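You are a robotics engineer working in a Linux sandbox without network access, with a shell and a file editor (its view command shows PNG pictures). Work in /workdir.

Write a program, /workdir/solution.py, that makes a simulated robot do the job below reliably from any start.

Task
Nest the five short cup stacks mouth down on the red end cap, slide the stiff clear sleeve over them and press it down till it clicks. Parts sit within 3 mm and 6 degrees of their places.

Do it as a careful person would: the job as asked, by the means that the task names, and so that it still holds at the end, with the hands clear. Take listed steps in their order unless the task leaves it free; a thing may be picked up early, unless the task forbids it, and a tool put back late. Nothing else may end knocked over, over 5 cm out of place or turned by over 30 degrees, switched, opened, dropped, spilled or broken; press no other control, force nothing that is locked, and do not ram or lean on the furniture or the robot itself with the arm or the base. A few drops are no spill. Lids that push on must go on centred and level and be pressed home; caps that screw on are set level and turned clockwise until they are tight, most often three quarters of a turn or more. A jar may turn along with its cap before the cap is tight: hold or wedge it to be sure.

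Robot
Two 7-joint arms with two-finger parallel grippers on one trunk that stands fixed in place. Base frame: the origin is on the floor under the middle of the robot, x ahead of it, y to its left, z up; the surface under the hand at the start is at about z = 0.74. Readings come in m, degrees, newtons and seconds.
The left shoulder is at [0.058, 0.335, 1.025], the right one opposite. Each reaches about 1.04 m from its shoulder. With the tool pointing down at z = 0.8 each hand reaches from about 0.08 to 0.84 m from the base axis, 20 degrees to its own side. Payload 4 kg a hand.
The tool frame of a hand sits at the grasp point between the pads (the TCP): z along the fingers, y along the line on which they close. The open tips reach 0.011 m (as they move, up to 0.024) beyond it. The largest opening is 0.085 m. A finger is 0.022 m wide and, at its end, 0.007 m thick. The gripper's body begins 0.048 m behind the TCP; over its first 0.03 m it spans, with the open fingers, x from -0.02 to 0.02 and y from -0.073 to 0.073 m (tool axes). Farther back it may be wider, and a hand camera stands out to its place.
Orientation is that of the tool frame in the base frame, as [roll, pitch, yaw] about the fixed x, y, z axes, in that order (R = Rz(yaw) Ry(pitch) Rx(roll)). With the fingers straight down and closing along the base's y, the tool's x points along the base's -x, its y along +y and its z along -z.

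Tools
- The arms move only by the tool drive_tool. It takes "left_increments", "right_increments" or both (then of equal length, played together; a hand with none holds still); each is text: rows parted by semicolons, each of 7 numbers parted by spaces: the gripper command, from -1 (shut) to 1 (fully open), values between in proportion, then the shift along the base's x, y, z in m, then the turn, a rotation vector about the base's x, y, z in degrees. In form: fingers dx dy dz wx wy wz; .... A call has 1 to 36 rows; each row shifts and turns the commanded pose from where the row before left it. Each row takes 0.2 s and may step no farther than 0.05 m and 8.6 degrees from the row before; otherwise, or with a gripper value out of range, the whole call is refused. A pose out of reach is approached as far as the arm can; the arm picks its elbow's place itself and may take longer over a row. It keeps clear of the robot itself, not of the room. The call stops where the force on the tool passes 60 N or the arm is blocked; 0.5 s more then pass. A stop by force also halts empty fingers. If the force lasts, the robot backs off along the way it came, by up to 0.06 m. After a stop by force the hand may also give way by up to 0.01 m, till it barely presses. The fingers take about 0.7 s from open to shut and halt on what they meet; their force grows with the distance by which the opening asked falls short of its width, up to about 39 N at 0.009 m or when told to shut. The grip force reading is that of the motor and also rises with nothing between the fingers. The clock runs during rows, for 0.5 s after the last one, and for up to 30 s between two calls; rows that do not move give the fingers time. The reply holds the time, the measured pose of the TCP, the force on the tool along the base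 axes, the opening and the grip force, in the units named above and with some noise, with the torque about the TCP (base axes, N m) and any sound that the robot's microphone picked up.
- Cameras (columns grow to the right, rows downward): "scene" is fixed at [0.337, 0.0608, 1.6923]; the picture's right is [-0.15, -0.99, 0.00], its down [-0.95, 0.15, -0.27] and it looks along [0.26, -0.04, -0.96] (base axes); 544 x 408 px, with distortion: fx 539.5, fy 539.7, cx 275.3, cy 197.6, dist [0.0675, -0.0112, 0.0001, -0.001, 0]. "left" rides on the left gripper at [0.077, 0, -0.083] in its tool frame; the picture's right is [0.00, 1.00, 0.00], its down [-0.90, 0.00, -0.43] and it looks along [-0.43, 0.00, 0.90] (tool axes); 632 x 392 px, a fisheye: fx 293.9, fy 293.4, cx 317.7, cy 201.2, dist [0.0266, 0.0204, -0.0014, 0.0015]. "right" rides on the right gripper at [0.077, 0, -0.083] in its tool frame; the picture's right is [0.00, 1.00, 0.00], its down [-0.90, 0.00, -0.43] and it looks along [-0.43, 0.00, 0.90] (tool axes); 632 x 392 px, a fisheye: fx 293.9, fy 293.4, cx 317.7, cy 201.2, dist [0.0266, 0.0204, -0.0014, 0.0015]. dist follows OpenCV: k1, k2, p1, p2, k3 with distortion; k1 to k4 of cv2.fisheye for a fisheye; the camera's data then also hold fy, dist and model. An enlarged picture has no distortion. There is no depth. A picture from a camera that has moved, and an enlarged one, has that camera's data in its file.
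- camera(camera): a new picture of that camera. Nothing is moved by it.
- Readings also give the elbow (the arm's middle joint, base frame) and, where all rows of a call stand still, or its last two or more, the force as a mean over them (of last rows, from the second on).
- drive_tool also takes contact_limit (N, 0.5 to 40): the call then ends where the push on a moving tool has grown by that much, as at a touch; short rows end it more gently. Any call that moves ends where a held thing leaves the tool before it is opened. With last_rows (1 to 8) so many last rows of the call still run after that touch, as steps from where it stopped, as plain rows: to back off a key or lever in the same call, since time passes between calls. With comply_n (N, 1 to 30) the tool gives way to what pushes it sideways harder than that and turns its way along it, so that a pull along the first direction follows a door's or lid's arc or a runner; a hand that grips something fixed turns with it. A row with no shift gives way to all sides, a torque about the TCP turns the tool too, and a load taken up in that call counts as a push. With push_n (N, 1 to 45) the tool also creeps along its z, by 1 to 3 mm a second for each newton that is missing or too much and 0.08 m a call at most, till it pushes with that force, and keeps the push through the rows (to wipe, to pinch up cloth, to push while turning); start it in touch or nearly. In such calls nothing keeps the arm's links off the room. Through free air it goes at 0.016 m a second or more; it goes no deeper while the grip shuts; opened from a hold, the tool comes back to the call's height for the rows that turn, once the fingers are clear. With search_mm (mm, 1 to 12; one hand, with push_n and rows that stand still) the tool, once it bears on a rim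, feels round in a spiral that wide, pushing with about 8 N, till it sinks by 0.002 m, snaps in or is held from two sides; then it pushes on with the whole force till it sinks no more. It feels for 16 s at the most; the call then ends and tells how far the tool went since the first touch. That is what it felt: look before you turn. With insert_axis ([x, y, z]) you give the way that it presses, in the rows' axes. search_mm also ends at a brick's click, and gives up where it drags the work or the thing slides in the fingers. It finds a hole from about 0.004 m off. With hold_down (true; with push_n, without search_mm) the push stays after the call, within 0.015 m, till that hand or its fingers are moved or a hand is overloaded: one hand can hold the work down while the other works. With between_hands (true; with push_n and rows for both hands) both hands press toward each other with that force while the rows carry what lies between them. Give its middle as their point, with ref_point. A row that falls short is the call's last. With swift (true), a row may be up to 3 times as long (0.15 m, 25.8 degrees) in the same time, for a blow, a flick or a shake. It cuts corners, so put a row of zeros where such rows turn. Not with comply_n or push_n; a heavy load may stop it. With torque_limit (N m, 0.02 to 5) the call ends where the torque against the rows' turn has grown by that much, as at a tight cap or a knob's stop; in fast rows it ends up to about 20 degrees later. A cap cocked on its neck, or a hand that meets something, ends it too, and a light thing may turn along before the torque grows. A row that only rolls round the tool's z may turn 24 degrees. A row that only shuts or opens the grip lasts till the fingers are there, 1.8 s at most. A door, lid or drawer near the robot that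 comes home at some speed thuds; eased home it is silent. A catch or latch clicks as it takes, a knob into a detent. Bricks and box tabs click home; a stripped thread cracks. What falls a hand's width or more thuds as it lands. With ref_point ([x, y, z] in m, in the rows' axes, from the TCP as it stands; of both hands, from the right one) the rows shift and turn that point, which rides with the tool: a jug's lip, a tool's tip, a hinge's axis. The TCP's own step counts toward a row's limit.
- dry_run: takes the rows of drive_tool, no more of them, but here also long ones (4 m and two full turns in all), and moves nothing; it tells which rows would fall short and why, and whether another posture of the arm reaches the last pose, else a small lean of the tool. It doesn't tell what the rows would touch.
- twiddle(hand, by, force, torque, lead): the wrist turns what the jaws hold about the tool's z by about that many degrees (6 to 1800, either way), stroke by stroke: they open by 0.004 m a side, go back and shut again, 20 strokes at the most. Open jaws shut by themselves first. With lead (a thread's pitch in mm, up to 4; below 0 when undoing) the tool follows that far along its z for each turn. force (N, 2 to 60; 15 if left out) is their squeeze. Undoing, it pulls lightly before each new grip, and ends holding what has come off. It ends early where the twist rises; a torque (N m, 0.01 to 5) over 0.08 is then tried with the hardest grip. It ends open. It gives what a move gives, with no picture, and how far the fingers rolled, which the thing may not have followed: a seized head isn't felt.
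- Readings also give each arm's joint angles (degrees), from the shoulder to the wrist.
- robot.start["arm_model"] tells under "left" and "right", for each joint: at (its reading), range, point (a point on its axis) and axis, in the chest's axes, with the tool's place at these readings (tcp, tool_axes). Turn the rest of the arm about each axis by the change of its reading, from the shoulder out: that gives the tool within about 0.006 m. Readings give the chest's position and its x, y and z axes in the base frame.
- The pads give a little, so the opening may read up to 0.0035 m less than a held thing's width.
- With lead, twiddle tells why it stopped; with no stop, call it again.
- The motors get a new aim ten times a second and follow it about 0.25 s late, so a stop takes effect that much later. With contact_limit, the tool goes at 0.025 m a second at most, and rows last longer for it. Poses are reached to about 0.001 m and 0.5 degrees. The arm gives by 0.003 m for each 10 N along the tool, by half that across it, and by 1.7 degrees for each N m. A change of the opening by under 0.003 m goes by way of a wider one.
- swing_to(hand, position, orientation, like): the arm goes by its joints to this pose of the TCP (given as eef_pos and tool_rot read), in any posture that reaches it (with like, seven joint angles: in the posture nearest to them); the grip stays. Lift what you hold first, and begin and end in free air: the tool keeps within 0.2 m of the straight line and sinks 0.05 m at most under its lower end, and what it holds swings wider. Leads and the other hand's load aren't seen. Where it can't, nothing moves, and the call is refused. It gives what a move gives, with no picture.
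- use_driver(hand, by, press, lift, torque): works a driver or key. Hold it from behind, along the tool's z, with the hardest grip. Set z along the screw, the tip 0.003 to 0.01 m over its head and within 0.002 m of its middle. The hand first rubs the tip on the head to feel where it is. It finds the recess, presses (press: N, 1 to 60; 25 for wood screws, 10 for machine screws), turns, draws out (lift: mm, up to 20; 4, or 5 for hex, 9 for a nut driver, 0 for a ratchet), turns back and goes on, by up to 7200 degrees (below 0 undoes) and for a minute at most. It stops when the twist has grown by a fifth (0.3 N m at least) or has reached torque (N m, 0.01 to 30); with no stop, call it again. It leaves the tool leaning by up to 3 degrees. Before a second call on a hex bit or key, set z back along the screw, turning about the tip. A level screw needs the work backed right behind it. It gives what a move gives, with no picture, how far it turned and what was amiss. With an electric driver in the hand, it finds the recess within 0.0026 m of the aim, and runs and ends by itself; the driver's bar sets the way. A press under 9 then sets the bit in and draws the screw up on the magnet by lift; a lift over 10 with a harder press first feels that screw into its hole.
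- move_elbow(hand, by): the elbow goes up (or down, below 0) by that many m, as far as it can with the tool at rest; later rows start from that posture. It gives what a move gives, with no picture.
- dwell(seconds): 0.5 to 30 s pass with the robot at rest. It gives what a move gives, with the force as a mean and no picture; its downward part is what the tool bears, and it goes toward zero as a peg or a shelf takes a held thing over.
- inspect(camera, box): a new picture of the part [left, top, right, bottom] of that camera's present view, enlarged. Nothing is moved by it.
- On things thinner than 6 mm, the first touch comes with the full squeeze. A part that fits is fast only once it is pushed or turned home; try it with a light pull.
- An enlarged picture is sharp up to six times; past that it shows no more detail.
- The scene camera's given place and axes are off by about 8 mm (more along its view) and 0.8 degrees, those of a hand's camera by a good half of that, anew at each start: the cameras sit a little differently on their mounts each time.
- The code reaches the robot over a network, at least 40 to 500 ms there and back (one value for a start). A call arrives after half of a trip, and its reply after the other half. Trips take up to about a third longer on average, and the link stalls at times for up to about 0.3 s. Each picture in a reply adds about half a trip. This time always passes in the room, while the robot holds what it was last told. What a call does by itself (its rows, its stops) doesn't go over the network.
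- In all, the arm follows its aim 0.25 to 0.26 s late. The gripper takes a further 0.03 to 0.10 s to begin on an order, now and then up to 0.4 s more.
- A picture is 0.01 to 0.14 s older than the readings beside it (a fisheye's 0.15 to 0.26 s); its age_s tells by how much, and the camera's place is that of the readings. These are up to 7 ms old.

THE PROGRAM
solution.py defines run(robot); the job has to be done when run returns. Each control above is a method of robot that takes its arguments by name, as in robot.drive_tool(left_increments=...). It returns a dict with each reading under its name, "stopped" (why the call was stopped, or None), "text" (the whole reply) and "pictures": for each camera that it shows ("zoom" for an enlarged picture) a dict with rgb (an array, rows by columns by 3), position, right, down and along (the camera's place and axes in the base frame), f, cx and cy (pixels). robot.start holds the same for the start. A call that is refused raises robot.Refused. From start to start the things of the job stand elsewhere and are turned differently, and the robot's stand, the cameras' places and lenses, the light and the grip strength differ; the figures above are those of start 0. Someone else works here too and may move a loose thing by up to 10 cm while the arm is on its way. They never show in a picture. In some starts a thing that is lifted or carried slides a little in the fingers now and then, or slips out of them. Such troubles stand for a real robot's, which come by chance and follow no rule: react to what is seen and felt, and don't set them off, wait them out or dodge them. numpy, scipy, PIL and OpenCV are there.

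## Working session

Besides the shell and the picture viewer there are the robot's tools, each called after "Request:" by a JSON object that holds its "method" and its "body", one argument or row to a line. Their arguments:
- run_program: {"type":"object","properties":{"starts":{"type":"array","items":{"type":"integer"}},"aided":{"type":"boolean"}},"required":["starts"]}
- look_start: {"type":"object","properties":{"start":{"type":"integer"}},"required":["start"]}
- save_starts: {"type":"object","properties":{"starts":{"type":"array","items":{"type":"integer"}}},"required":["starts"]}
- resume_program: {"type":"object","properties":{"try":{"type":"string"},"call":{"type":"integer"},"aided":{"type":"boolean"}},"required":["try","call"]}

Start 0 reads:
time: 0.0
left_eef_pos: [0.4925, 0.23, 1.0314]
left_tool_rot: [180.0, 0.0, -179.9]
left_ft_force: [0.6, -0.7, -0.2]
left_wrist_torque: [0.03, -0.02, 0.02]
left_grip_width: 0.0853
left_grasp_force: 0.1
left_joint angles: [-27.5, 35.9, -71.2, 83.9, 33.9, 84.2, 136.3]
left_elbow: [0.2717, 0.4493, 1.3654]
right_eef_pos: [0.4328, -0.1549, 1.0782]
right_tool_rot: [-180.0, 0.0, -180.0]
right_ft_force: [-0.2, 0.3, 0.6]
right_wrist_torque: [0.01, 0.0, 0.02]
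right_grip_width: 0.0852
right_grasp_force: 0.0
right_joint angles: [-9.9, 20.4, -50.2, 83.3, 15.6, 83.6, 139.8]
right_elbow: [0.1987, -0.3622, 1.419]
chest position: [-0.0002, -0.0001, 1.0248]
chest axes: [[1.0, 0.0004, 0.0], [-0.0004, 1.0, 0.0], [0.0, 0.0, 1.0]]
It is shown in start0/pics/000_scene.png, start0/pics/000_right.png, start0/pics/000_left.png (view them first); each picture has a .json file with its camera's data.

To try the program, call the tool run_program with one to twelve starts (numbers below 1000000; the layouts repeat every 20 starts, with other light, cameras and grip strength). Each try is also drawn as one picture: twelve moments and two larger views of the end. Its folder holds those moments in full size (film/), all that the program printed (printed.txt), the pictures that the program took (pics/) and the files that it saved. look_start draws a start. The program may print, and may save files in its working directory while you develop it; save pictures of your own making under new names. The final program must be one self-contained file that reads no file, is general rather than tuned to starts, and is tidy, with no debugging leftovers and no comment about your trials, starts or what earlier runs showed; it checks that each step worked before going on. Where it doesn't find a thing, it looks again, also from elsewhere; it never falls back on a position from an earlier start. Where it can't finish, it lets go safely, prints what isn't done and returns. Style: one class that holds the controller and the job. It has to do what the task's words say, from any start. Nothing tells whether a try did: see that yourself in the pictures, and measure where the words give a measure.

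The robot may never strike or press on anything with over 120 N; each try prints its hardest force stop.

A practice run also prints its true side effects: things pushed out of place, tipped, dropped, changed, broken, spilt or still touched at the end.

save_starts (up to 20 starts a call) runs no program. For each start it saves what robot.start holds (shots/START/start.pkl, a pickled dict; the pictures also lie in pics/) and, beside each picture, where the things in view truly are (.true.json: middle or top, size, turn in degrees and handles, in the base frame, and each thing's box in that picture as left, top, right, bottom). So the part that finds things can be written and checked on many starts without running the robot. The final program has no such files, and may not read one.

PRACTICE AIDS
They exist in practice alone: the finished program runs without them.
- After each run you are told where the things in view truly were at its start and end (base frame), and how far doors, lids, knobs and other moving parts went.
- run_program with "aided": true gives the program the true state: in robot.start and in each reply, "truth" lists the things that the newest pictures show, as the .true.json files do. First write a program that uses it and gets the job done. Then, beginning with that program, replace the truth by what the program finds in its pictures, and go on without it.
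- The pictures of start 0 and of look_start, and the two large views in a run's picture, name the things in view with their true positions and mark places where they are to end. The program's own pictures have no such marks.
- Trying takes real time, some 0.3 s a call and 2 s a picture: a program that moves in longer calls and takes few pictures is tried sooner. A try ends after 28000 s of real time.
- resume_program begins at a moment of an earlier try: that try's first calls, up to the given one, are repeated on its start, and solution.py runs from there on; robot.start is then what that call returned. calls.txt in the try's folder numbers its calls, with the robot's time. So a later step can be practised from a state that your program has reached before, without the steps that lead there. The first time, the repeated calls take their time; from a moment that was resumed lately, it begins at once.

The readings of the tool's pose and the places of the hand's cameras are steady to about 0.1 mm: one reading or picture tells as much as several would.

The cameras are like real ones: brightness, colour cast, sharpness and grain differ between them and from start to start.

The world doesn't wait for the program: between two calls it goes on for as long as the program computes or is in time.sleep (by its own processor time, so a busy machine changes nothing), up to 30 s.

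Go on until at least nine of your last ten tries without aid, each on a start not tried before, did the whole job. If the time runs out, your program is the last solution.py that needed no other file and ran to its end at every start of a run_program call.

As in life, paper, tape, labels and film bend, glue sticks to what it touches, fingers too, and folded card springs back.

```bash
cd /workdir; ls -laR . | head -50; cat start0/pics/*.json; nproc; python3 -V
```

```text
.:
total 16
drwxr-xr-x  4 agent agent 4096 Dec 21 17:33 .
drwxr-xr-x 22 root  root  4096 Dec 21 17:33 ..
drwxr-xr-x  2 agent agent 4096 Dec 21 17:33 pics
drwxr-xr-x  3 agent agent 4096 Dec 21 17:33 start0

./pics:
total 8
drwxr-xr-x 2 agent agent 4096 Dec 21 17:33 .
drwxr-xr-x 4 agent agent 4096 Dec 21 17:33 ..

./start0:
total 12
drwxr-xr-x 3 agent agent 4096 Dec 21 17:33 .
drwxr-xr-x 4 agent agent 4096 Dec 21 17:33 ..
drwxr-xr-x 2 agent agent 4096 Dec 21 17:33 pics

./start0/pics:
total 920
drwxr-xr-x 2 agent agent   4096 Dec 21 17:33 .
drwxr-xr-x 3 agent agent   4096 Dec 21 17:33 ..
-rw-r--r-- 1 agent agent    269 Jan  1  1970 000_left.json
-rw-r--r-- 1 agent agent 313428 Jan  1  1970 000_left.png
-rw-r--r-- 1 agent agent    274 Jan  1  1970 000_right.json
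-rw-r--r-- 1 agent agent 309829 Jan  1  1970 000_right.png
-rw-r--r-- 1 agent agent    275 Jan  1  1970 000_scene.json
-rw-r--r-- 1 agent agent 292045 Jan  1  1970 000_scene.png
{"position": [0.4149, 0.23, 1.1148], "right": [-0.0011, 1.0, -0.0017], "down": [0.9023, 0.0017, 0.4312], "along": [0.4312, -0.001, -0.9023], "f": 293.9, "cx": 317.7, "cy": 201.2, "fy": 293.4, "dist": [0.0266, 0.0204, -0.0014, 0.0015], "model": "fisheye", "age_s": 0.21}{"position": [0.3561, -0.1551, 1.1605], "right": [-0.0008, 1.0, -0.0016], "down": [0.9026, 0.0013, 0.4305], "along": [0.4305, -0.0011, -0.9026], "f": 293.9, "cx": 317.7, "cy": 201.2, "fy": 293.4, "dist": [0.0266, 0.0204, -0.0014, 0.0015], "model": "fisheye", "age_s": 0.207}{"position": [0.337, 0.0608, 1.6923], "right": [-0.1539, -0.9881, 0.0], "down": [-0.9526, 0.1484, -0.2658], "along": [0.2626, -0.0409, -0.964], "f": 539.5, "cx": 275.3, "cy": 197.6, "fy": 539.7, "dist": [0.0675, -0.0112, 0.0001, -0.001, 0], "model": "radial", "age_s": 0.026}2
Python 3.13.15
```

View /workdir/start0/pics/000_scene.png

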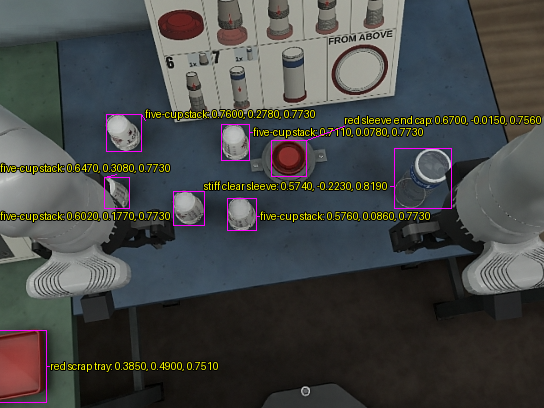

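View /workdir/start0/pics/000_right.png

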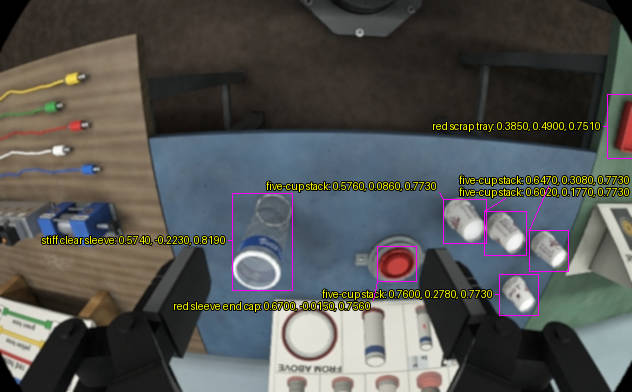

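View /workdir/start0/pics/000_left.png

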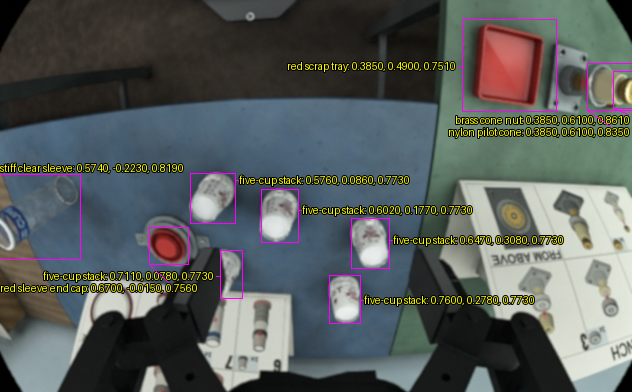

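Request:
{"method": "save_starts", "body": {
  "starts": [0,1,2,3,4,5,6,7,8,9,10,11,12,13,14,15,16,17,18,19]
}}

```text
shots/0: start.pkl, pics/000_scene.true.json, pics/000_right.true.json, pics/000_left.true.json
shots/1: start.pkl, pics/000_scene.true.json, pics/000_right.true.json, pics/000_left.true.json
shots/2: start.pkl, pics/000_scene.true.json, pics/000_right.true.json, pics/000_left.true.json
shots/3: start.pkl, pics/000_scene.true.json, pics/000_right.true.json, pics/000_left.true.json
shots/4: start.pkl, pics/000_scene.true.json, pics/000_right.true.json, pics/000_left.true.json
shots/5: start.pkl, pics/000_scene.true.json, pics/000_right.true.json, pics/000_left.true.json
shots/6: start.pkl, pics/000_scene.true.json, pics/000_right.true.json, pics/000_left.true.json
shots/7: start.pkl, pics/000_scene.true.json, pics/000_right.true.json, pics/000_left.true.json
shots/8: start.pkl, pics/000_scene.true.json, pics/000_right.true.json, pics/000_left.true.json
shots/9: start.pkl, pics/000_scene.true.json, pics/000_right.true.json, pics/000_left.true.json
shots/10: start.pkl, pics/000_scene.true.json, pics/000_right.true.json, pics/000_left.true.json
shots/11: start.pkl, pics/000_scene.true.json, pics/000_right.true.json, pics/000_left.true.json
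shots/12: start.pkl, pics/000_scene.true.json, pics/000_right.true.json, pics/000_left.true.json
shots/13: start.pkl, pics/000_scene.true.json, pics/000_right.true.json, pics/000_left.true.json
shots/14: start.pkl, pics/000_scene.true.json, pics/000_right.true.json, pics/000_left.true.json
shots/15: start.pkl, pics/000_scene.true.json, pics/000_right.true.json, pics/000_left.true.json
shots/16: start.pkl, pics/000_scene.true.json, pics/000_right.true.json, pics/000_left.true.json
shots/17: start.pkl, pics/000_scene.true.json, pics/000_right.true.json, pics/000_left.true.json
shots/18: start.pkl, pics/000_scene.true.json, pics/000_right.true.json, pics/000_left.true.json
shots/19: start.pkl, pics/000_scene.true.json, pics/000_right.true.json, pics/000_left.true.json
```

```bash
cd /workdir; ls -R shots/0; cat shots/0/pics/000_scene.true.json; echo; python3 -c "
import pickle
s=pickle.load(open('shots/0/start.pkl','rb'))
for k,v in s.items():
    if k=='pictures':
        for c,p in v.items(): print(c,{a:(b if a!='rgb' else b.shape) for a,b in p.items()})
    else: print(k,v)
"
```

```text
shots/0:
pics
start.pkl

shots/0/pics:
000_left.json
000_left.png
000_left.true.json
000_right.json
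000_right.png
000_right.true.json
000_scene.json
000_scene.png
000_scene.true.json
{"time_s": 0.0, "things": [{"name": "five-cup stack", "centre": [0.602, 0.177, 0.773], "size": [0.05, 0.05, 0.067], "yaw": 136.0, "tilt": 0, "foot_top_z": [0.74, 0.807], "box": [173, 191, 204, 225]}, {"name": "five-cup stack", "centre": [0.647, 0.308, 0.773], "size": [0.05, 0.05, 0.067], "yaw": -174.0, "tilt": 0, "foot_top_z": [0.74, 0.807], "box": [104, 177, 129, 208]}, {"name": "five-cup stack", "centre": [0.711, 0.078, 0.773], "size": [0.05, 0.05, 0.067], "yaw": 66.0, "tilt": 0, "foot_top_z": [0.74, 0.807], "box": [221, 124, 249, 160]}, {"name": "five-cup stack", "centre": [0.76, 0.278, 0.773], "size": [0.05, 0.05, 0.067], "yaw": -32.0, "tilt": 0, "foot_top_z": [0.74, 0.807], "box": [106, 114, 141, 151]}, {"name": "five-cup stack", "centre": [0.576, 0.086, 0.773], "size": [0.05, 0.05, 0.067], "yaw": 95.0, "tilt": 0, "foot_top_z": [0.74, 0.807], "box": [227, 198, 256, 230]}, {"name": "stiff clear sleeve", "centre": [0.574, -0.223, 0.819], "size": [0.057, 0.057, 0.158], "yaw": 109.0, "tilt": 0, "foot_top_z": [0.74, 0.898], "box": [394, 148, 451, 208]}, {"name": "red scrap tray", "centre": [0.385, 0.49, 0.751], "size": [0.1, 0.1, 0.022], "yaw": -90.0, "tilt": 0, "foot_top_z": [0.74, 0.762], "box": [-10, 330, 46, 402]}, {"name": "red sleeve end cap", "centre": [0.67, -0.015, 0.756], "size": [0.064, 0.064, 0.017], "yaw": -90.0, "tilt": 0, "foot_top_z": [0.748, 0.765], "box": [271, 140, 306, 176]}, {"name": "brass cone nut", "centre": [0.385, 0.61, 0.861], "size": [0.031, 0.031, 0.018], "yaw": -90.0, "tilt": 0, "foot_top_z": [0.852, 0.87]}, {"name": "nylon pilot cone", "centre": [0.385, 0.61, 0.835], "size": [0.044, 0.044, 0.034], "yaw": -90.0, "tilt": 0, "foot_top_z": [0.818, 0.852]}]}
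stopped None
text time: 0.0
left_eef_pos: [0.4925, 0.23, 1.0314]
left_tool_rot: [180.0, 0.0, -179.9]
left_ft_force: [0.6, -0.7, -0.2]
left_wrist_torque: [0.03, -0.02, 0.02]
left_grip_width: 0.0853
left_grasp_force: 0.1
left_joint angles: [-27.5, 35.9, -71.2, 83.9, 33.9, 84.2, 136.3]
left_elbow: [0.2717, 0.4493, 1.3654]
right_eef_pos: [0.4328, -0.1549, 1.0782]
right_tool_rot: [-180.0, 0.0, -180.0]
right_ft_force: [-0.2, 0.3, 0.6]
right_wrist_torque: [0.01, 0.0, 0.02]
right_grip_width: 0.0852
right_grasp_force: 0.0
right_joint angles: [-9.9, 20.4, -50.2, 83.3, 15.6, 83.6, 139.8]
right_elbow: [0.1987, -0.3622, 1.419]
chest position: [-0.0002, -0.0001, 1.0248]
chest axes: [[1.0, 0.0004, 0.0], [-0.0004, 1.0, 0.0], [0.0, 0.0, 1.0]]
time 0.0
left_eef_pos [0.4925, 0.23, 1.0314]
left_tool_rot [180.0, 0.0, -179.9]
left_ft_force [0.6, -0.7, -0.2]
left_wrist_torque [0.03, -0.02, 0.02]
left_grip_width 0.0853
left_grasp_force 0.1
left_joint angles [-27.5, 35.9, -71.2, 83.9, 33.9, 84.2, 136.3]
left_elbow [0.2717, 0.4493, 1.3654]
right_eef_pos [0.4328, -0.1549, 1.0782]
right_tool_rot [-180.0, 0.0, -180.0]
right_ft_force [-0.2, 0.3, 0.6]
right_wrist_torque [0.01, 0.0, 0.02]
right_grip_width 0.0852
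right_grasp_force 0.0
right_joint angles [-9.9, 20.4, -50.2, 83.3, 15.6, 83.6, 139.8]
right_elbow [0.1987, -0.3622, 1.419]
chest position [-0.0002, -0.0001, 1.0248]
chest axes [[1.0, 0.0004, 0.0], [-0.0004, 1.0, 0.0], [0.0, 0.0, 1.0]]
scene {'position': array([0.337 , 0.0608, 1.6923]), 'right': array([-0.1539, -0.9881,  0.    ]), 'down': array([-0.9526,  0.1484, -0.2658]), 'along': array([ 0.2626, -0.0409, -0.964 ]), 'f': 539.5, 'cx': 275.3, 'cy': 197.6, 'fy': 539.7, 'dist': array([ 0.0675, -0.0112,  0.0001, -0.001 ,  0.    ]), 'model': 'radial', 'age_s': 0.026, 'rgb': (408, 544, 3)}
right {'position': array([ 0.3561, -0.1551,  1.1605]), 'right': array([-8.0e-04,  1.0e+00, -1.6e-03]), 'down': array([0.9026, 0.0013, 0.4305]), 'along': array([ 0.4305, -0.0011, -0.9026]), 'f': 293.9, 'cx': 317.7, 'cy': 201.2, 'fy': 293.4, 'dist': array([ 0.0266,  0.0204, -0.0014,  0.0015]), 'model': 'fisheye', 'age_s': 0.207, 'rgb': (392, 632, 3)}
left {'position': array([0.4149, 0.23  , 1.1148]), 'right': array([-0.0011,  1.    , -0.0017]), 'down': array([0.9023, 0.0017, 0.4312]), 'along': array([ 0.4312, -0.001 , -0.9023]), 'f': 293.9, 'cx': 317.7, 'cy': 201.2, 'fy': 293.4, 'dist': array([ 0.0266,  0.0204, -0.0014,  0.0015]), 'model': 'fisheye', 'age_s': 0.21, 'rgb': (392, 632, 3)}
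arm_model {'left': {'at': [-27.49, 35.87, -71.25, 83.92, 33.91, 84.15, 136.27], 'range': [[-175.0, 175.0], [-126.0, 126.0], [-175.0, 175.0], [2.0, 145.0], [-175.0, 175.0], [-117.0, 117.0], [-175.0, 175.0]], 'point': [[0.06, 0.33, -0.1284], [0.0575, 0.3348, 0.0], [0.1639, 0.3973, 0.1705], [0.2699, 0.4501, 0.3445], [0.4165, 0.3029, 0.3269], [0.4926, 0.2299, 0.3162], [0.4925, 0.2298, 0.1487]], 'axis': [[0.0, 0.0, -1.0], [-0.4615, 0.8871, 0.0], [0.5198, 0.2704, 0.8104], [0.5324, 0.6393, -0.5548], [0.7195, -0.6871, -0.1014], [0.6907, 0.7232, 0.0002], [0.0005, -0.0002, -1.0]], 'slides': [False, False, False, False, False, False, False], 'tcp': [0.4926, 0.2298, 0.0067], 'tool_axes': [[-1.0, -0.0008, -0.0005], [-0.0008, 1.0, -0.0002], [0.0005, -0.0002, -1.0]]}, 'right': {'at': [-9.91, 20.37, -50.2, 83.26, 15.62, 83.61, 139.77], 'range': [[-175.0, 175.0], [-126.0, 126.0], [-175.0, 175.0], [2.0, 145.0], [-175.0, 175.0], [-117.0, 117.0], [-175.0, 175.0]], 'point': [[0.06, -0.33, -0.1284], [0.0591, -0.3353, 0.0], [0.1301, -0.3542, 0.1972], [0.1985, -0.362, 0.3961], [0.3527, -0.2233, 0.3747], [0.433, -0.1552, 0.3629], [0.4329, -0.1551, 0.1954]], 'axis': [[0.0, 0.0, 1.0], [0.1721, 0.9851, 0.0], [-0.3429, 0.0599, -0.9374], [-0.5994, 0.7545, 0.2675], [-0.7585, -0.6421, 0.1112], [-0.6461, 0.7633, -0.0001], [0.0, 0.0001, 1.0]], 'slides': [False, False, False, False, False, False, False], 'tcp': [0.4329, -0.1551, 0.0534], 'tool_axes': [[-1.0, -0.0003, 0.0], [-0.0003, 1.0, -0.0001], [0.0, -0.0001, -1.0]]}}
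```

```bash
cd /workdir; mkdir -p dev; python3 -c "
import cv2, numpy as np
for k in range(0,20,6):
    ims=[cv2.imread(f'shots/{i}/pics/000_scene.png') for i in range(k,min(k+6,20))]
    while len(ims)<6: ims.append(ims[0]*0)
    cv2.imwrite(f'dev/m{k}.png',np.vstack([np.hstack(ims[:3]),np.hstack(ims[3:])]))
"
```

```text
(no output)
```

View /workdir/dev/m0.png

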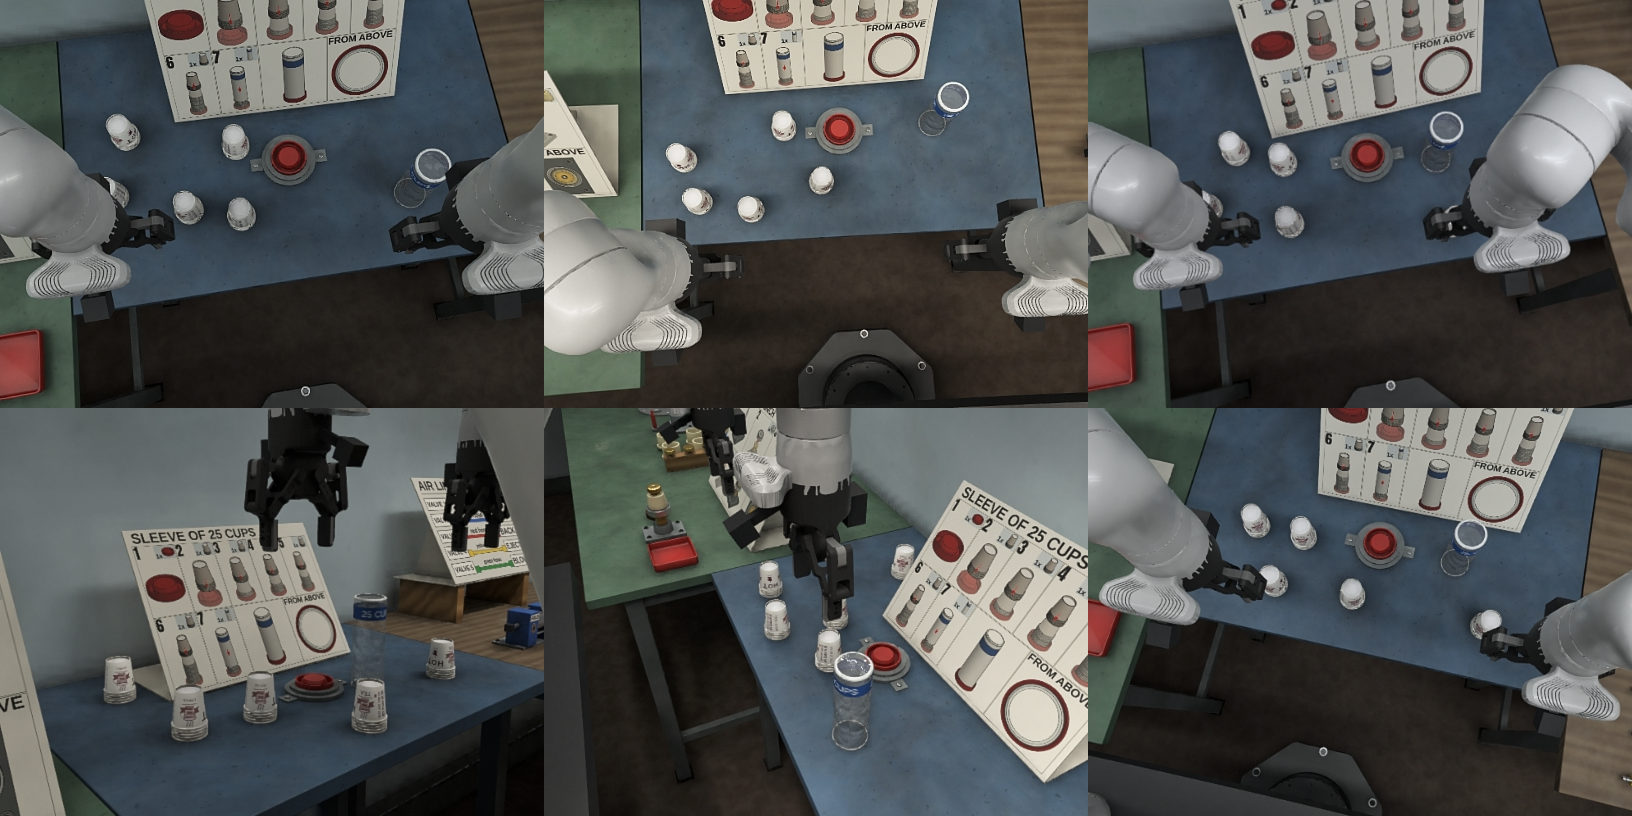

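View /workdir/dev/m6.png

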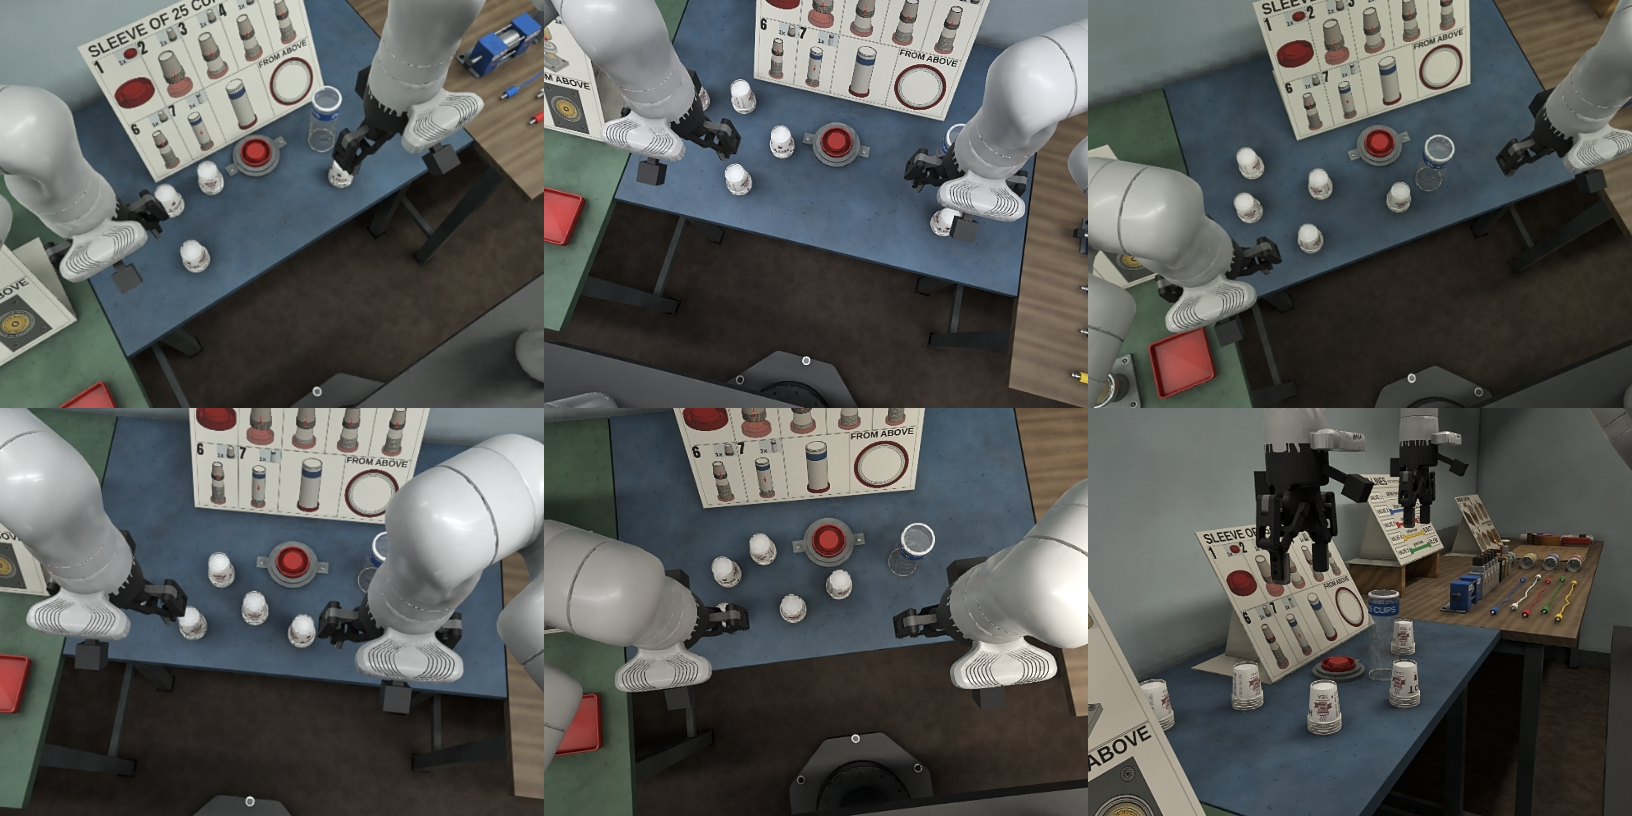

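View /workdir/dev/m12.png

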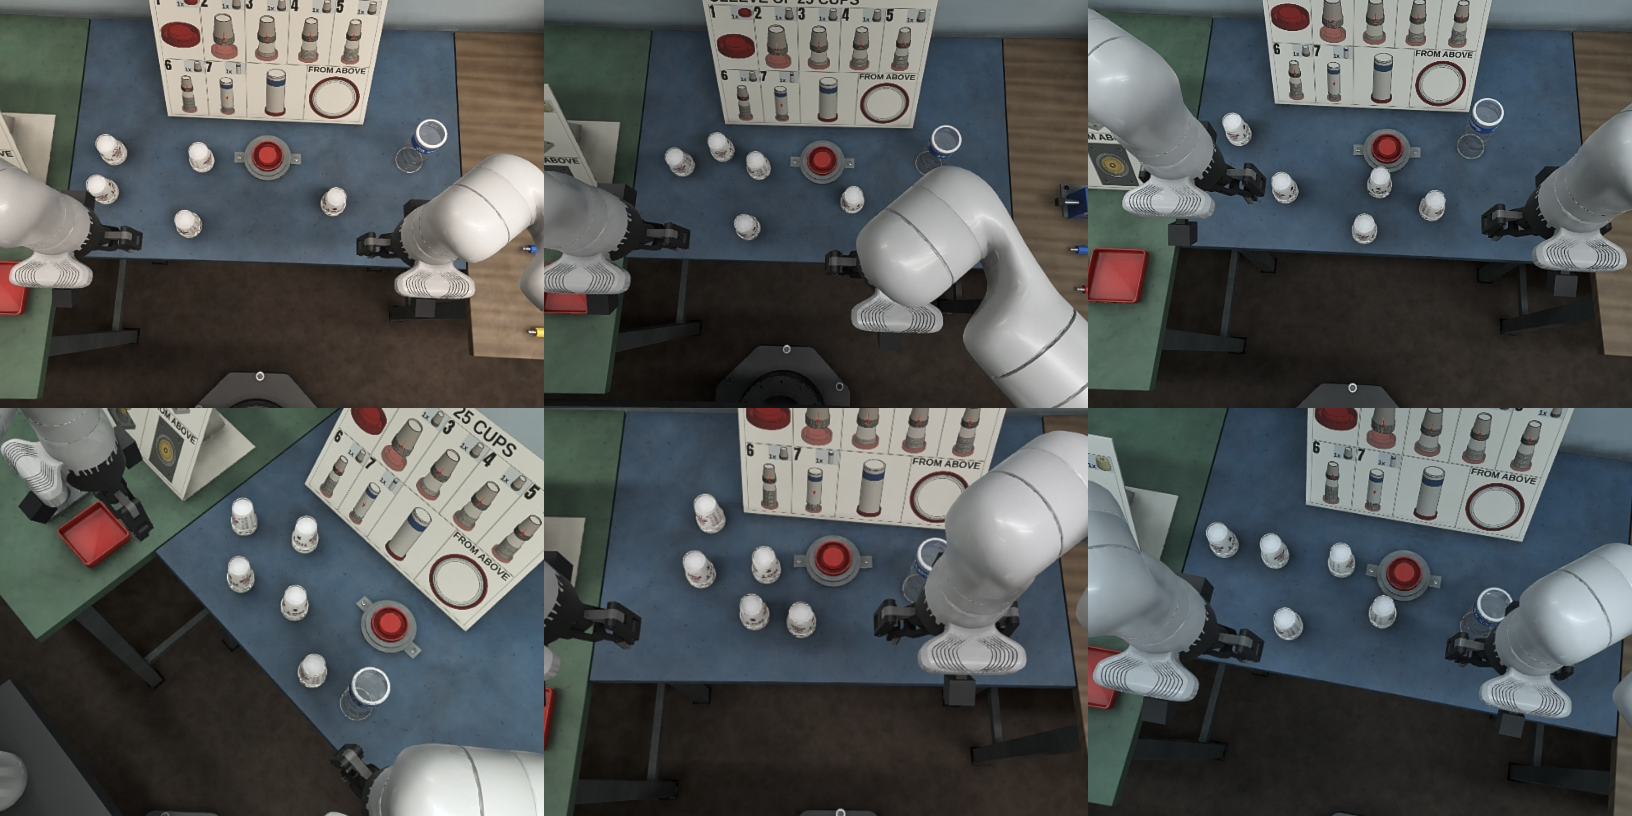

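```bash
cd /workdir; python3 -c "
import json,pickle
for i in range(20):
    s=pickle.load(open(f'shots/{i}/start.pkl','rb'))
    th={}
    for c in ['scene','left','right']:
        for t in json.load(open(f'shots/{i}/pics/000_{c}.true.json'))['things']:
            th[(t['name'],tuple(t['centre']))]=t
    print(i,'L',s['left_eef_pos'],'R',s['right_eef_pos'],'cam',s['pictures']['scene']['position'], s['chest position'])
    print('   cups',[t['centre'][:2] for t in th.values() if 'five' in t['name']], set(tuple(t['size']+t['foot_top_z']+[t['tilt']]) for t in th.values() if 'five' in t['name']))
    for t in th.values():
        if 'sleeve' in t['name']: print('   ',t['name'],t['centre'],t['size'],t['yaw'],t['tilt'],t['foot_top_z'])
    print('   other',[(t['name'],t['centre'][:2]) for t in th.values() if 'five' not in t['name'] and 'sleeve' not in t['name']])
"
```

```text
0 L [0.4925, 0.23, 1.0314] R [0.4328, -0.1549, 1.0782] cam [0.337  0.0608 1.6923] [-0.0002, -0.0001, 1.0248]
   cups [[0.602, 0.177], [0.647, 0.308], [0.711, 0.078], [0.76, 0.278], [0.576, 0.086]] {(0.05, 0.05, 0.067, 0.74, 0.807, 0)}
    stiff clear sleeve [0.574, -0.223, 0.819] [0.057, 0.057, 0.158] 109.0 0 [0.74, 0.898]
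    red sleeve end cap [0.67, -0.015, 0.756] [0.064, 0.064, 0.017] -90.0 0 [0.748, 0.765]
   other [('red scrap tray', [0.385, 0.49]), ('brass cone nut', [0.385, 0.61]), ('nylon pilot cone', [0.385, 0.61])]
1 L [0.4456, 0.3117, 1.0906] R [0.4511, -0.0896, 1.051] cam [0.4344 0.156  1.7249] [-0.0001, 0.0001, 1.0249]
   cups [[0.564, 0.273], [0.586, 0.378], [0.731, 0.2], [0.675, 0.407], [0.614, 0.128]] {(0.05, 0.05, 0.067, 0.74, 0.807, 0)}
    stiff clear sleeve [0.727, -0.112, 0.819] [0.057, 0.057, 0.158] -141.0 0 [0.74, 0.898]
    red sleeve end cap [0.72, 0.085, 0.756] [0.064, 0.064, 0.017] -90.0 0 [0.748, 0.765]
   other [('red scrap tray', [0.435, 0.59])]
2 L [0.4915, 0.2317, 0.9979] R [0.4433, -0.1218, 1.057] cam [0.3127 0.0365 1.7473] [0.0001, 0.0001, 1.0246]
   cups [[0.565, 0.148], [0.619, 0.294], [0.685, 0.145], [0.722, 0.232], [0.515, -0.148]] {(0.05, 0.05, 0.067, 0.74, 0.807, 0)}
    stiff clear sleeve [0.648, -0.145, 0.819] [0.057, 0.057, 0.158] 107.0 0 [0.74, 0.898]
    red sleeve end cap [0.67, -0.015, 0.756] [0.064, 0.064, 0.017] -90.0 0 [0.748, 0.765]
   other [('red scrap tray', [0.385, 0.49]), ('brass cone nut', [0.385, 0.61]), ('nylon pilot cone', [0.385, 0.61]), ('new curling die', [0.385, 0.61])]
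3 L [0.5343, 0.099, 1.0141] R [0.4914, -0.2325, 0.9939] cam [0.0192 0.5632 1.0812] [-0.0001, 0.0002, 1.0247]
   cups [[0.517, -0.026], [0.662, 0.184], [0.644, 0.073], [0.853, 0.198], [0.582, -0.301]] {(0.05, 0.05, 0.067, 0.74, 0.807, 0)}
    stiff clear sleeve [0.632, -0.157, 0.819] [0.057, 0.057, 0.158] -11.0 0 [0.74, 0.898]
    red sleeve end cap [0.67, -0.065, 0.756] [0.064, 0.064, 0.017] -90.0 0 [0.748, 0.765]
   other [('sleeving leaflet', [0.874, -0.065]), ('blue hose plug', [0.495, -0.607])]
4 L [0.4916, 0.2309, 0.9869] R [0.4921, -0.2311, 1.0444] cam [ 0.314  -0.6775  1.4071] [0.0002, -0.0001, 1.0248]
   cups [[0.522, 0.044], [0.554, 0.175], [0.64, 0.027], [0.85, 0.119], [0.581, -0.074]] {(0.05, 0.05, 0.067, 0.74, 0.807, 0)}
    stiff clear sleeve [0.546, -0.235, 0.819] [0.057, 0.057, 0.158] -168.0 0 [0.74, 0.898]
    red sleeve end cap [0.67, -0.115, 0.756] [0.064, 0.064, 0.017] -90.0 0 [0.748, 0.765]
   other [('red scrap tray', [0.385, 0.39]), ('brass cone nut', [0.385, 0.51]), ('nylon pilot cone', [0.385, 0.51]), ('new curling die', [0.385, 0.51]), ('curling punch leaflet', [0.653, 0.55]), ('sleeving leaflet', [0.845, -0.202])]
5 L [0.4453, 0.1143, 1.0793] R [0.4492, -0.3062, 1.0357] cam [ 0.3193 -0.1153  1.7034] [-0.0001, -0.0, 1.0247]
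   cups [[0.545, 0.121], [0.657, 0.187], [0.554, -0.035], [0.653, 0.088], [0.552, -0.296]] {(0.05, 0.05, 0.067, 0.74, 0.807, 0)}
    stiff clear sleeve [0.669, -0.219, 0.819] [0.057, 0.057, 0.158] 50.0 0 [0.74, 0.898]
    red sleeve end cap [0.67, -0.065, 0.756] [0.064, 0.064, 0.017] -90.0 0 [0.748, 0.765]
   other [('blue hose plug', [0.495, -0.607]), ('red hose plug', [0.415, -0.612]), ('yellow hose plug', [0.335, -0.602])]
6 L [0.5142, 0.1753, 1.0179] R [0.4225, -0.1814, 1.0808] cam [0.2213 0.0931 1.661 ] [0.0001, 0.0, 1.0249]
   cups [[0.539, 0.101], [0.666, 0.089], [0.666, -0.003], [0.705, 0.195], [0.533, -0.237]] {(0.05, 0.05, 0.067, 0.74, 0.807, 0)}
    stiff clear sleeve [0.626, -0.252, 0.819] [0.057, 0.057, 0.158] -123.0 0 [0.74, 0.898]
    red sleeve end cap [0.67, -0.115, 0.756] [0.064, 0.064, 0.017] -90.0 0 [0.748, 0.765]
   other [('red scrap tray', [0.385, 0.39]), ('brass cone nut', [0.385, 0.51]), ('nylon pilot cone', [0.385, 0.51]), ('new curling die', [0.385, 0.51]), ('curling punch leaflet', [0.653, 0.55])]
7 L [0.4973, 0.2199, 1.0349] R [0.5207, -0.1555, 1.0295] cam [ 0.2783 -0.0079  1.7017] [-0.0001, 0.0001, 1.0248]
   cups [[0.539, 0.208], [0.696, 0.346], [0.639, 0.144], [0.717, 0.249], [0.556, -0.211]] {(0.05, 0.05, 0.067, 0.74, 0.807, 0)}
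    stiff clear sleeve [0.672, -0.186, 0.819] [0.057, 0.057, 0.158] -79.0 0 [0.74, 0.898]
    red sleeve end cap [0.67, 0.035, 0.756] [0.064, 0.064, 0.017] -90.0 0 [0.748, 0.765]
   other [('sleeving leaflet', [0.874, 0.035]), ('red scrap tray', [0.385, 0.54])]
8 L [0.4767, 0.2611, 1.0376] R [0.4943, -0.2267, 1.0148] cam [0.3104 0.1457 1.7093] [-0.0001, -0.0002, 1.0247]
   cups [[0.569, 0.146], [0.674, 0.244], [0.671, 0.089], [0.768, 0.212], [0.586, -0.055]] {(0.05, 0.05, 0.067, 0.74, 0.807, 0)}
    stiff clear sleeve [0.609, -0.136, 0.819] [0.057, 0.057, 0.158] 173.0 0 [0.74, 0.898]
    red sleeve end cap [0.72, -0.065, 0.756] [0.064, 0.064, 0.017] -90.0 0 [0.748, 0.765]
   other [('red scrap tray', [0.435, 0.44]), ('brass cone nut', [0.435, 0.56]), ('nylon pilot cone', [0.435, 0.56]), ('new curling die', [0.435, 0.56]), ('sleeving leaflet', [0.889, -0.11])]
9 L [0.4417, 0.1283, 1.0707] R [0.425, -0.1752, 1.0946] cam [ 0.2534 -0.0713  1.6872] [-0.0001, 0.0001, 1.0248]
   cups [[0.565, -0.003], [0.524, 0.11], [0.635, 0.071], [0.58, 0.227], [0.529, -0.094]] {(0.05, 0.05, 0.067, 0.74, 0.807, 0)}
    stiff clear sleeve [0.652, -0.224, 0.819] [0.057, 0.057, 0.158] -127.0 0 [0.74, 0.898]
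    red sleeve end cap [0.67, -0.065, 0.756] [0.064, 0.064, 0.017] -90.0 0 [0.748, 0.765]
   other []
10 L [0.4891, 0.2367, 1.0352] R [0.4524, -0.082, 1.0769] cam [0.3987 0.0789 1.6836] [-0.0001, -0.0, 1.0248]
   cups [[0.546, 0.119], [0.545, 0.241], [0.666, 0.164], [0.631, 0.237], [0.58, 0.026]] {(0.05, 0.05, 0.067, 0.74, 0.807, 0)}
    stiff clear sleeve [0.614, -0.104, 0.819] [0.057, 0.057, 0.158] -94.0 0 [0.74, 0.898]
    red sleeve end cap [0.67, 0.035, 0.756] [0.064, 0.064, 0.017] -90.0 0 [0.748, 0.765]
   other [('red scrap tray', [0.385, 0.54])]
11 L [0.5288, 0.337, 0.9863] R [0.5343, -0.0991, 1.0139] cam [0.1829 0.8739 1.1045] [0.0001, -0.0002, 1.0247]
   cups [[0.46, 0.152], [0.535, 0.283], [0.689, 0.266], [0.766, 0.382], [0.553, -0.076]] {(0.05, 0.05, 0.067, 0.74, 0.807, 0)}
    stiff clear sleeve [0.536, 0.064, 0.819] [0.057, 0.057, 0.158] 97.0 0 [0.74, 0.898]
    red sleeve end cap [0.62, 0.085, 0.756] [0.064, 0.064, 0.017] -90.0 0 [0.748, 0.765]
   other [('sleeving leaflet', [0.791, -0.024]), ('red scrap tray', [0.335, 0.59]), ('nylon pilot cone', [0.335, 0.71]), ('curling punch leaflet', [0.604, 0.75])]
12 L [0.4916, 0.2313, 0.9903] R [0.4935, -0.2274, 0.9958] cam [ 0.3788 -0.0436  1.7622] [-0.0, 0.0, 1.025]
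   cups [[0.569, 0.14], [0.634, 0.315], [0.709, 0.123], [0.718, 0.307], [0.625, -0.153]] {(0.05, 0.05, 0.067, 0.74, 0.807, 0)}
    stiff clear sleeve [0.727, -0.314, 0.819] [0.057, 0.057, 0.158] 18.0 0 [0.74, 0.898]
    red sleeve end cap [0.72, -0.015, 0.756] [0.064, 0.064, 0.017] -90.0 0 [0.748, 0.765]
   other [('red scrap tray', [0.435, 0.49]), ('brass cone nut', [0.435, 0.61]), ('nylon pilot cone', [0.435, 0.61]), ('blue hose plug', [0.545, -0.557]), ('red hose plug', [0.465, -0.562]), ('new curling die', [0.435, 0.61]), ('yellow hose plug', [0.385, -0.552])]
13 L [0.4423, 0.1262, 1.0756] R [0.4133, -0.2017, 1.0875] cam [ 0.3563 -0.1299  1.7334] [0.0, 0.0, 1.0248]
   cups [[0.518, 0.038], [0.654, 0.191], [0.652, 0.023], [0.691, 0.106], [0.583, -0.182]] {(0.05, 0.05, 0.067, 0.74, 0.807, 0)}
    stiff clear sleeve [0.675, -0.349, 0.819] [0.057, 0.057, 0.158] 38.0 0 [0.74, 0.898]
    red sleeve end cap [0.67, -0.115, 0.756] [0.064, 0.064, 0.017] -90.0 0 [0.748, 0.765]
   other [('red scrap tray', [0.385, 0.39]), ('brass cone nut', [0.385, 0.51])]
14 L [0.5135, 0.1783, 1.0447] R [0.4793, -0.2565, 1.0325] cam [ 0.3089 -0.0396  1.6914] [-0.0001, -0.0, 1.0249]
   cups [[0.544, -0.025], [0.62, 0.139], [0.64, -0.052], [0.743, 0.249], [0.597, -0.159]] {(0.05, 0.05, 0.067, 0.74, 0.807, 0)}
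    stiff clear sleeve [0.739, -0.241, 0.819] [0.057, 0.057, 0.158] 95.0 0 [0.74, 0.898]
    red sleeve end cap [0.72, -0.065, 0.756] [0.064, 0.064, 0.017] -90.0 0 [0.748, 0.765]
   other [('red scrap tray', [0.435, 0.44]), ('brass cone nut', [0.435, 0.56]), ('nylon pilot cone', [0.435, 0.56])]
15 L [0.4626, 0.4229, 1.0193] R [0.4529, -0.0792, 1.0287] cam [ 3.7120e-01 -1.0000e-03  1.6681e+00] [0.0001, 0.0001, 1.0249]
   cups [[0.582, 0.335], [0.665, 0.421], [0.619, 0.227], [0.727, 0.314], [0.558, 0.115]] {(0.05, 0.05, 0.067, 0.74, 0.807, 0)}
    stiff clear sleeve [0.578, 0.026, 0.819] [0.057, 0.057, 0.158] 43.0 0 [0.74, 0.898]
    red sleeve end cap [0.72, 0.085, 0.756] [0.064, 0.064, 0.017] -90.0 0 [0.748, 0.765]
   other [('red scrap tray', [0.435, 0.59]), ('brass cone nut', [0.435, 0.71]), ('nylon pilot cone', [0.435, 0.71]), ('new curling die', [0.435, 0.71]), ('curling punch leaflet', [0.703, 0.75])]
16 L [0.4393, 0.3205, 1.0663] R [0.4535, -0.0764, 1.0424] cam [0.2795 0.0514 1.675 ] [-0.0, -0.0001, 1.0248]
   cups [[0.565, 0.171], [0.641, 0.27], [0.651, 0.154], [0.749, 0.26], [0.552, 0.089]] {(0.05, 0.05, 0.067, 0.74, 0.807, 0)}
    stiff clear sleeve [0.619, -0.117, 0.819] [0.057, 0.057, 0.158] 107.0 0 [0.74, 0.898]
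    red sleeve end cap [0.67, 0.035, 0.756] [0.064, 0.064, 0.017] -90.0 0 [0.748, 0.765]
   other [('red scrap tray', [0.385, 0.54]), ('brass cone nut', [0.385, 0.66]), ('nylon pilot cone', [0.385, 0.66]), ('new curling die', [0.385, 0.66]), ('sleeving leaflet', [0.844, -0.016])]
17 L [0.4778, 0.2591, 1.0682] R [0.5337, -0.1023, 1.0015] cam [0.3866 0.0506 1.7304] [-0.0001, 0.0, 1.0247]
   cups [[0.585, 0.225], [0.715, 0.279], [0.721, 0.153], [0.718, 0.378], [0.639, 0.061]] {(0.05, 0.05, 0.067, 0.74, 0.807, 0)}
    stiff clear sleeve [0.648, -0.111, 0.819] [0.057, 0.057, 0.158] -14.0 0 [0.74, 0.898]
    red sleeve end cap [0.72, 0.035, 0.756] [0.064, 0.064, 0.017] -90.0 0 [0.748, 0.765]
   other [('red scrap tray', [0.435, 0.54]), ('sleeving leaflet', [0.924, 0.035])]
18 L [0.4723, 0.2686, 1.0244] R [0.4371, -0.1424, 1.0936] cam [0.4223 0.1223 1.7266] [0.0, -0.0, 1.0248]
   cups [[0.73, 0.268], [0.572, 0.254], [0.648, 0.15], [0.79, 0.352], [0.636, -0.033]] {(0.05, 0.05, 0.067, 0.74, 0.807, 0)}
    stiff clear sleeve [0.655, -0.115, 0.819] [0.057, 0.057, 0.158] 90.0 0 [0.74, 0.898]
    red sleeve end cap [0.72, 0.035, 0.756] [0.064, 0.064, 0.017] -90.0 0 [0.748, 0.765]
   other [('red scrap tray', [0.435, 0.54]), ('brass cone nut', [0.435, 0.66]), ('nylon pilot cone', [0.435, 0.66]), ('new curling die', [0.435, 0.66])]
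19 L [0.4951, 0.2245, 1.008] R [0.5077, -0.1936, 1.0087] cam [0.4033 0.1491 1.6875] [-0.0, -0.0001, 1.0247]
   cups [[0.582, 0.132], [0.69, 0.093], [0.74, -0.009], [0.68, 0.198], [0.591, -0.095]] {(0.05, 0.05, 0.067, 0.74, 0.807, 0)}
    stiff clear sleeve [0.712, -0.361, 0.819] [0.057, 0.057, 0.158] 120.0 0 [0.74, 0.898]
    red sleeve end cap [0.72, -0.115, 0.756] [0.064, 0.064, 0.017] -90.0 0 [0.748, 0.765]
   other [('red scrap tray', [0.435, 0.39]), ('brass cone nut', [0.435, 0.51]), ('nylon pilot cone', [0.435, 0.51]), ('new curling die', [0.435, 0.51]), ('curling punch leaflet', [0.704, 0.55]), ('sleeving leaflet', [0.907, -0.093])]
```

```bash
cd /workdir; cat > dev/base.py <<'EOF'
import numpy as np, cv2, pickle
from scipy.spatial.transform import Rotation as Rot
DOWN=np.array([[-1,0,0],[0,1,0],[0,0,-1.]])
def pose(yaw=0,tilt=0):
    return Rot.from_euler('z',yaw,degrees=True).as_matrix()@Rot.from_euler('y',tilt,degrees=True).as_matrix()@DOWN
class B:
    def __init__(s,robot):
        s.r=robot; s.last=robot.start; s.grip={'left':1,'right':1}; s.log=[]
        s.truth={}
        s.note(robot.start)
    def note(s,o):
        if 'left_eef_pos' in o: s.last=o
        s.log.append(o)
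        return o
    def p(s,h): return np.array(s.last[h+'_eef_pos'])
    def R(s,h): return Rot.from_euler('xyz',s.last[h+'_tool_rot'],degrees=True).as_matrix()
    def move(s,h,p=None,R=None,g=None,step=0.04,tail=0,**kw):
        if g is not None: s.grip[h]=g
        d=np.zeros(3) if p is None else np.array(p)-s.p(h)
        w=np.zeros(3) if R is None else Rot.from_matrix(R@s.R(h).T).as_rotvec(degrees=True)
        n=int(max(1,np.ceil(np.linalg.norm(d)/step),np.ceil(np.linalg.norm(w)/8)))
        rows=[[s.grip[h],*(d/n),*(w/n)]]*n+[[s.grip[h],0,0,0,0,0,0]]*tail
        for i in range(0,len(rows),36):
            t='; '.join(' '.join(f'{v:.5f}' for v in r) for r in rows[i:i+36])
            o=s.note(s.r.drive_tool(**{h+'_increments':t},**kw))
            if o['stopped']: break
        print(h,'pos',o[h+'_eef_pos'],'rot',o[h+'_tool_rot'],'F',o[h+'_ft_force'],'T',o[h+'_wrist_torque'],'w',o[h+'_grip_width'],'gf',o[h+'_grasp_force'],'stop',o['stopped'],list(o.get('pictures',{})))
        return o
    def cam(s,c): return s.note(s.r.camera(camera=c))
    def zoom(s,c,box): return s.note(s.r.inspect(camera=c,box=[int(v) for v in box]))
    def save(s): pickle.dump(s.log,open('log.pkl','wb'))
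def proj(pic,P):
    P=np.atleast_2d(P)-pic['position']
    X=np.stack([P@pic['right'],P@pic['down'],P@pic['along']],1)
    x,y=X[:,0]/X[:,2],X[:,1]/X[:,2]
    m=pic.get('model')
    if m=='fisheye':
        r=np.hypot(X[:,0],X[:,1])+1e-12; th=np.arctan2(r,X[:,2]); k=pic['dist']
        td=th*(1+k[0]*th**2+k[1]*th**4+k[2]*th**6+k[3]*th**8)
        x,y=X[:,0]/r*td,X[:,1]/r*td
    elif m=='radial':
        k1,k2,p1,p2,k3=pic['dist']; r2=x*x+y*y; f=1+k1*r2+k2*r2**2+k3*r2**3
        x,y=x*f+2*p1*x*y+p2*(r2+2*x*x),y*f+p1*(r2+2*y*y)+2*p2*x*y
    return np.stack([pic['f']*x+pic['cx'],pic.get('fy',pic['f'])*y+pic['cy']],1)
EOF
cat dev/base.py > solution.py; cat >> solution.py <<'EOF'
def run(robot):
    b=B(robot)
    print(robot.start.get('truth'))
    def z(c,P,half):
        o=b.cam(c); print(o['text']); pic=o['pictures'][c]
        u,v=proj(pic,P)[0]
        o=b.zoom(c,[u-half,v-half,u+half,v+half]); print(o['text']); print({k:(v if k!='rgb' else v.shape) for k,v in o['pictures']['zoom'].items()})
    o=b.move('right',[0.65,-0.015,0.95],pose(0)); print(o['text'])
    z('right',[0.67,-0.015,0.76],70)
    b.move('right',[0.65,-0.015,0.85],pose(0))
    z('right',[0.67,-0.015,0.76],90)
    b.move('right',[0.55,-0.015,1.0],pose(0))
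    b.move('right',[0.574,-0.223,1.0],pose(0))
    z('right',[0.574,-0.223,0.86],100)
    b.move('right',[0.45,-0.223,1.0],pose(0))
    b.move('right',[0.43,-0.223,0.88],pose(0,-40))
    z('right',[0.574,-0.223,0.82],140)
    z('right',[0.67,-0.015,0.76],40)
    b.move('left',[0.576,0.086,0.88],pose(0))
    z('left',[0.576,0.086,0.78],80)
    b.move('left',[0.46,0.086,0.88],pose(0))
    b.move('left',[0.46,0.086,0.78],pose(0,-45))
    z('left',[0.576,0.086,0.78],80)
    z('left',[0.67,-0.015,0.76],60)
    b.move('left',[0.45,0.2,0.98],pose(0,-45))
    b.move('right',[0.55,-0.03,1.05],pose(0,-45))
    z('right',[0.85,-0.015,0.85],140)
    b.save()
EOF
```

```text
(no output)
```

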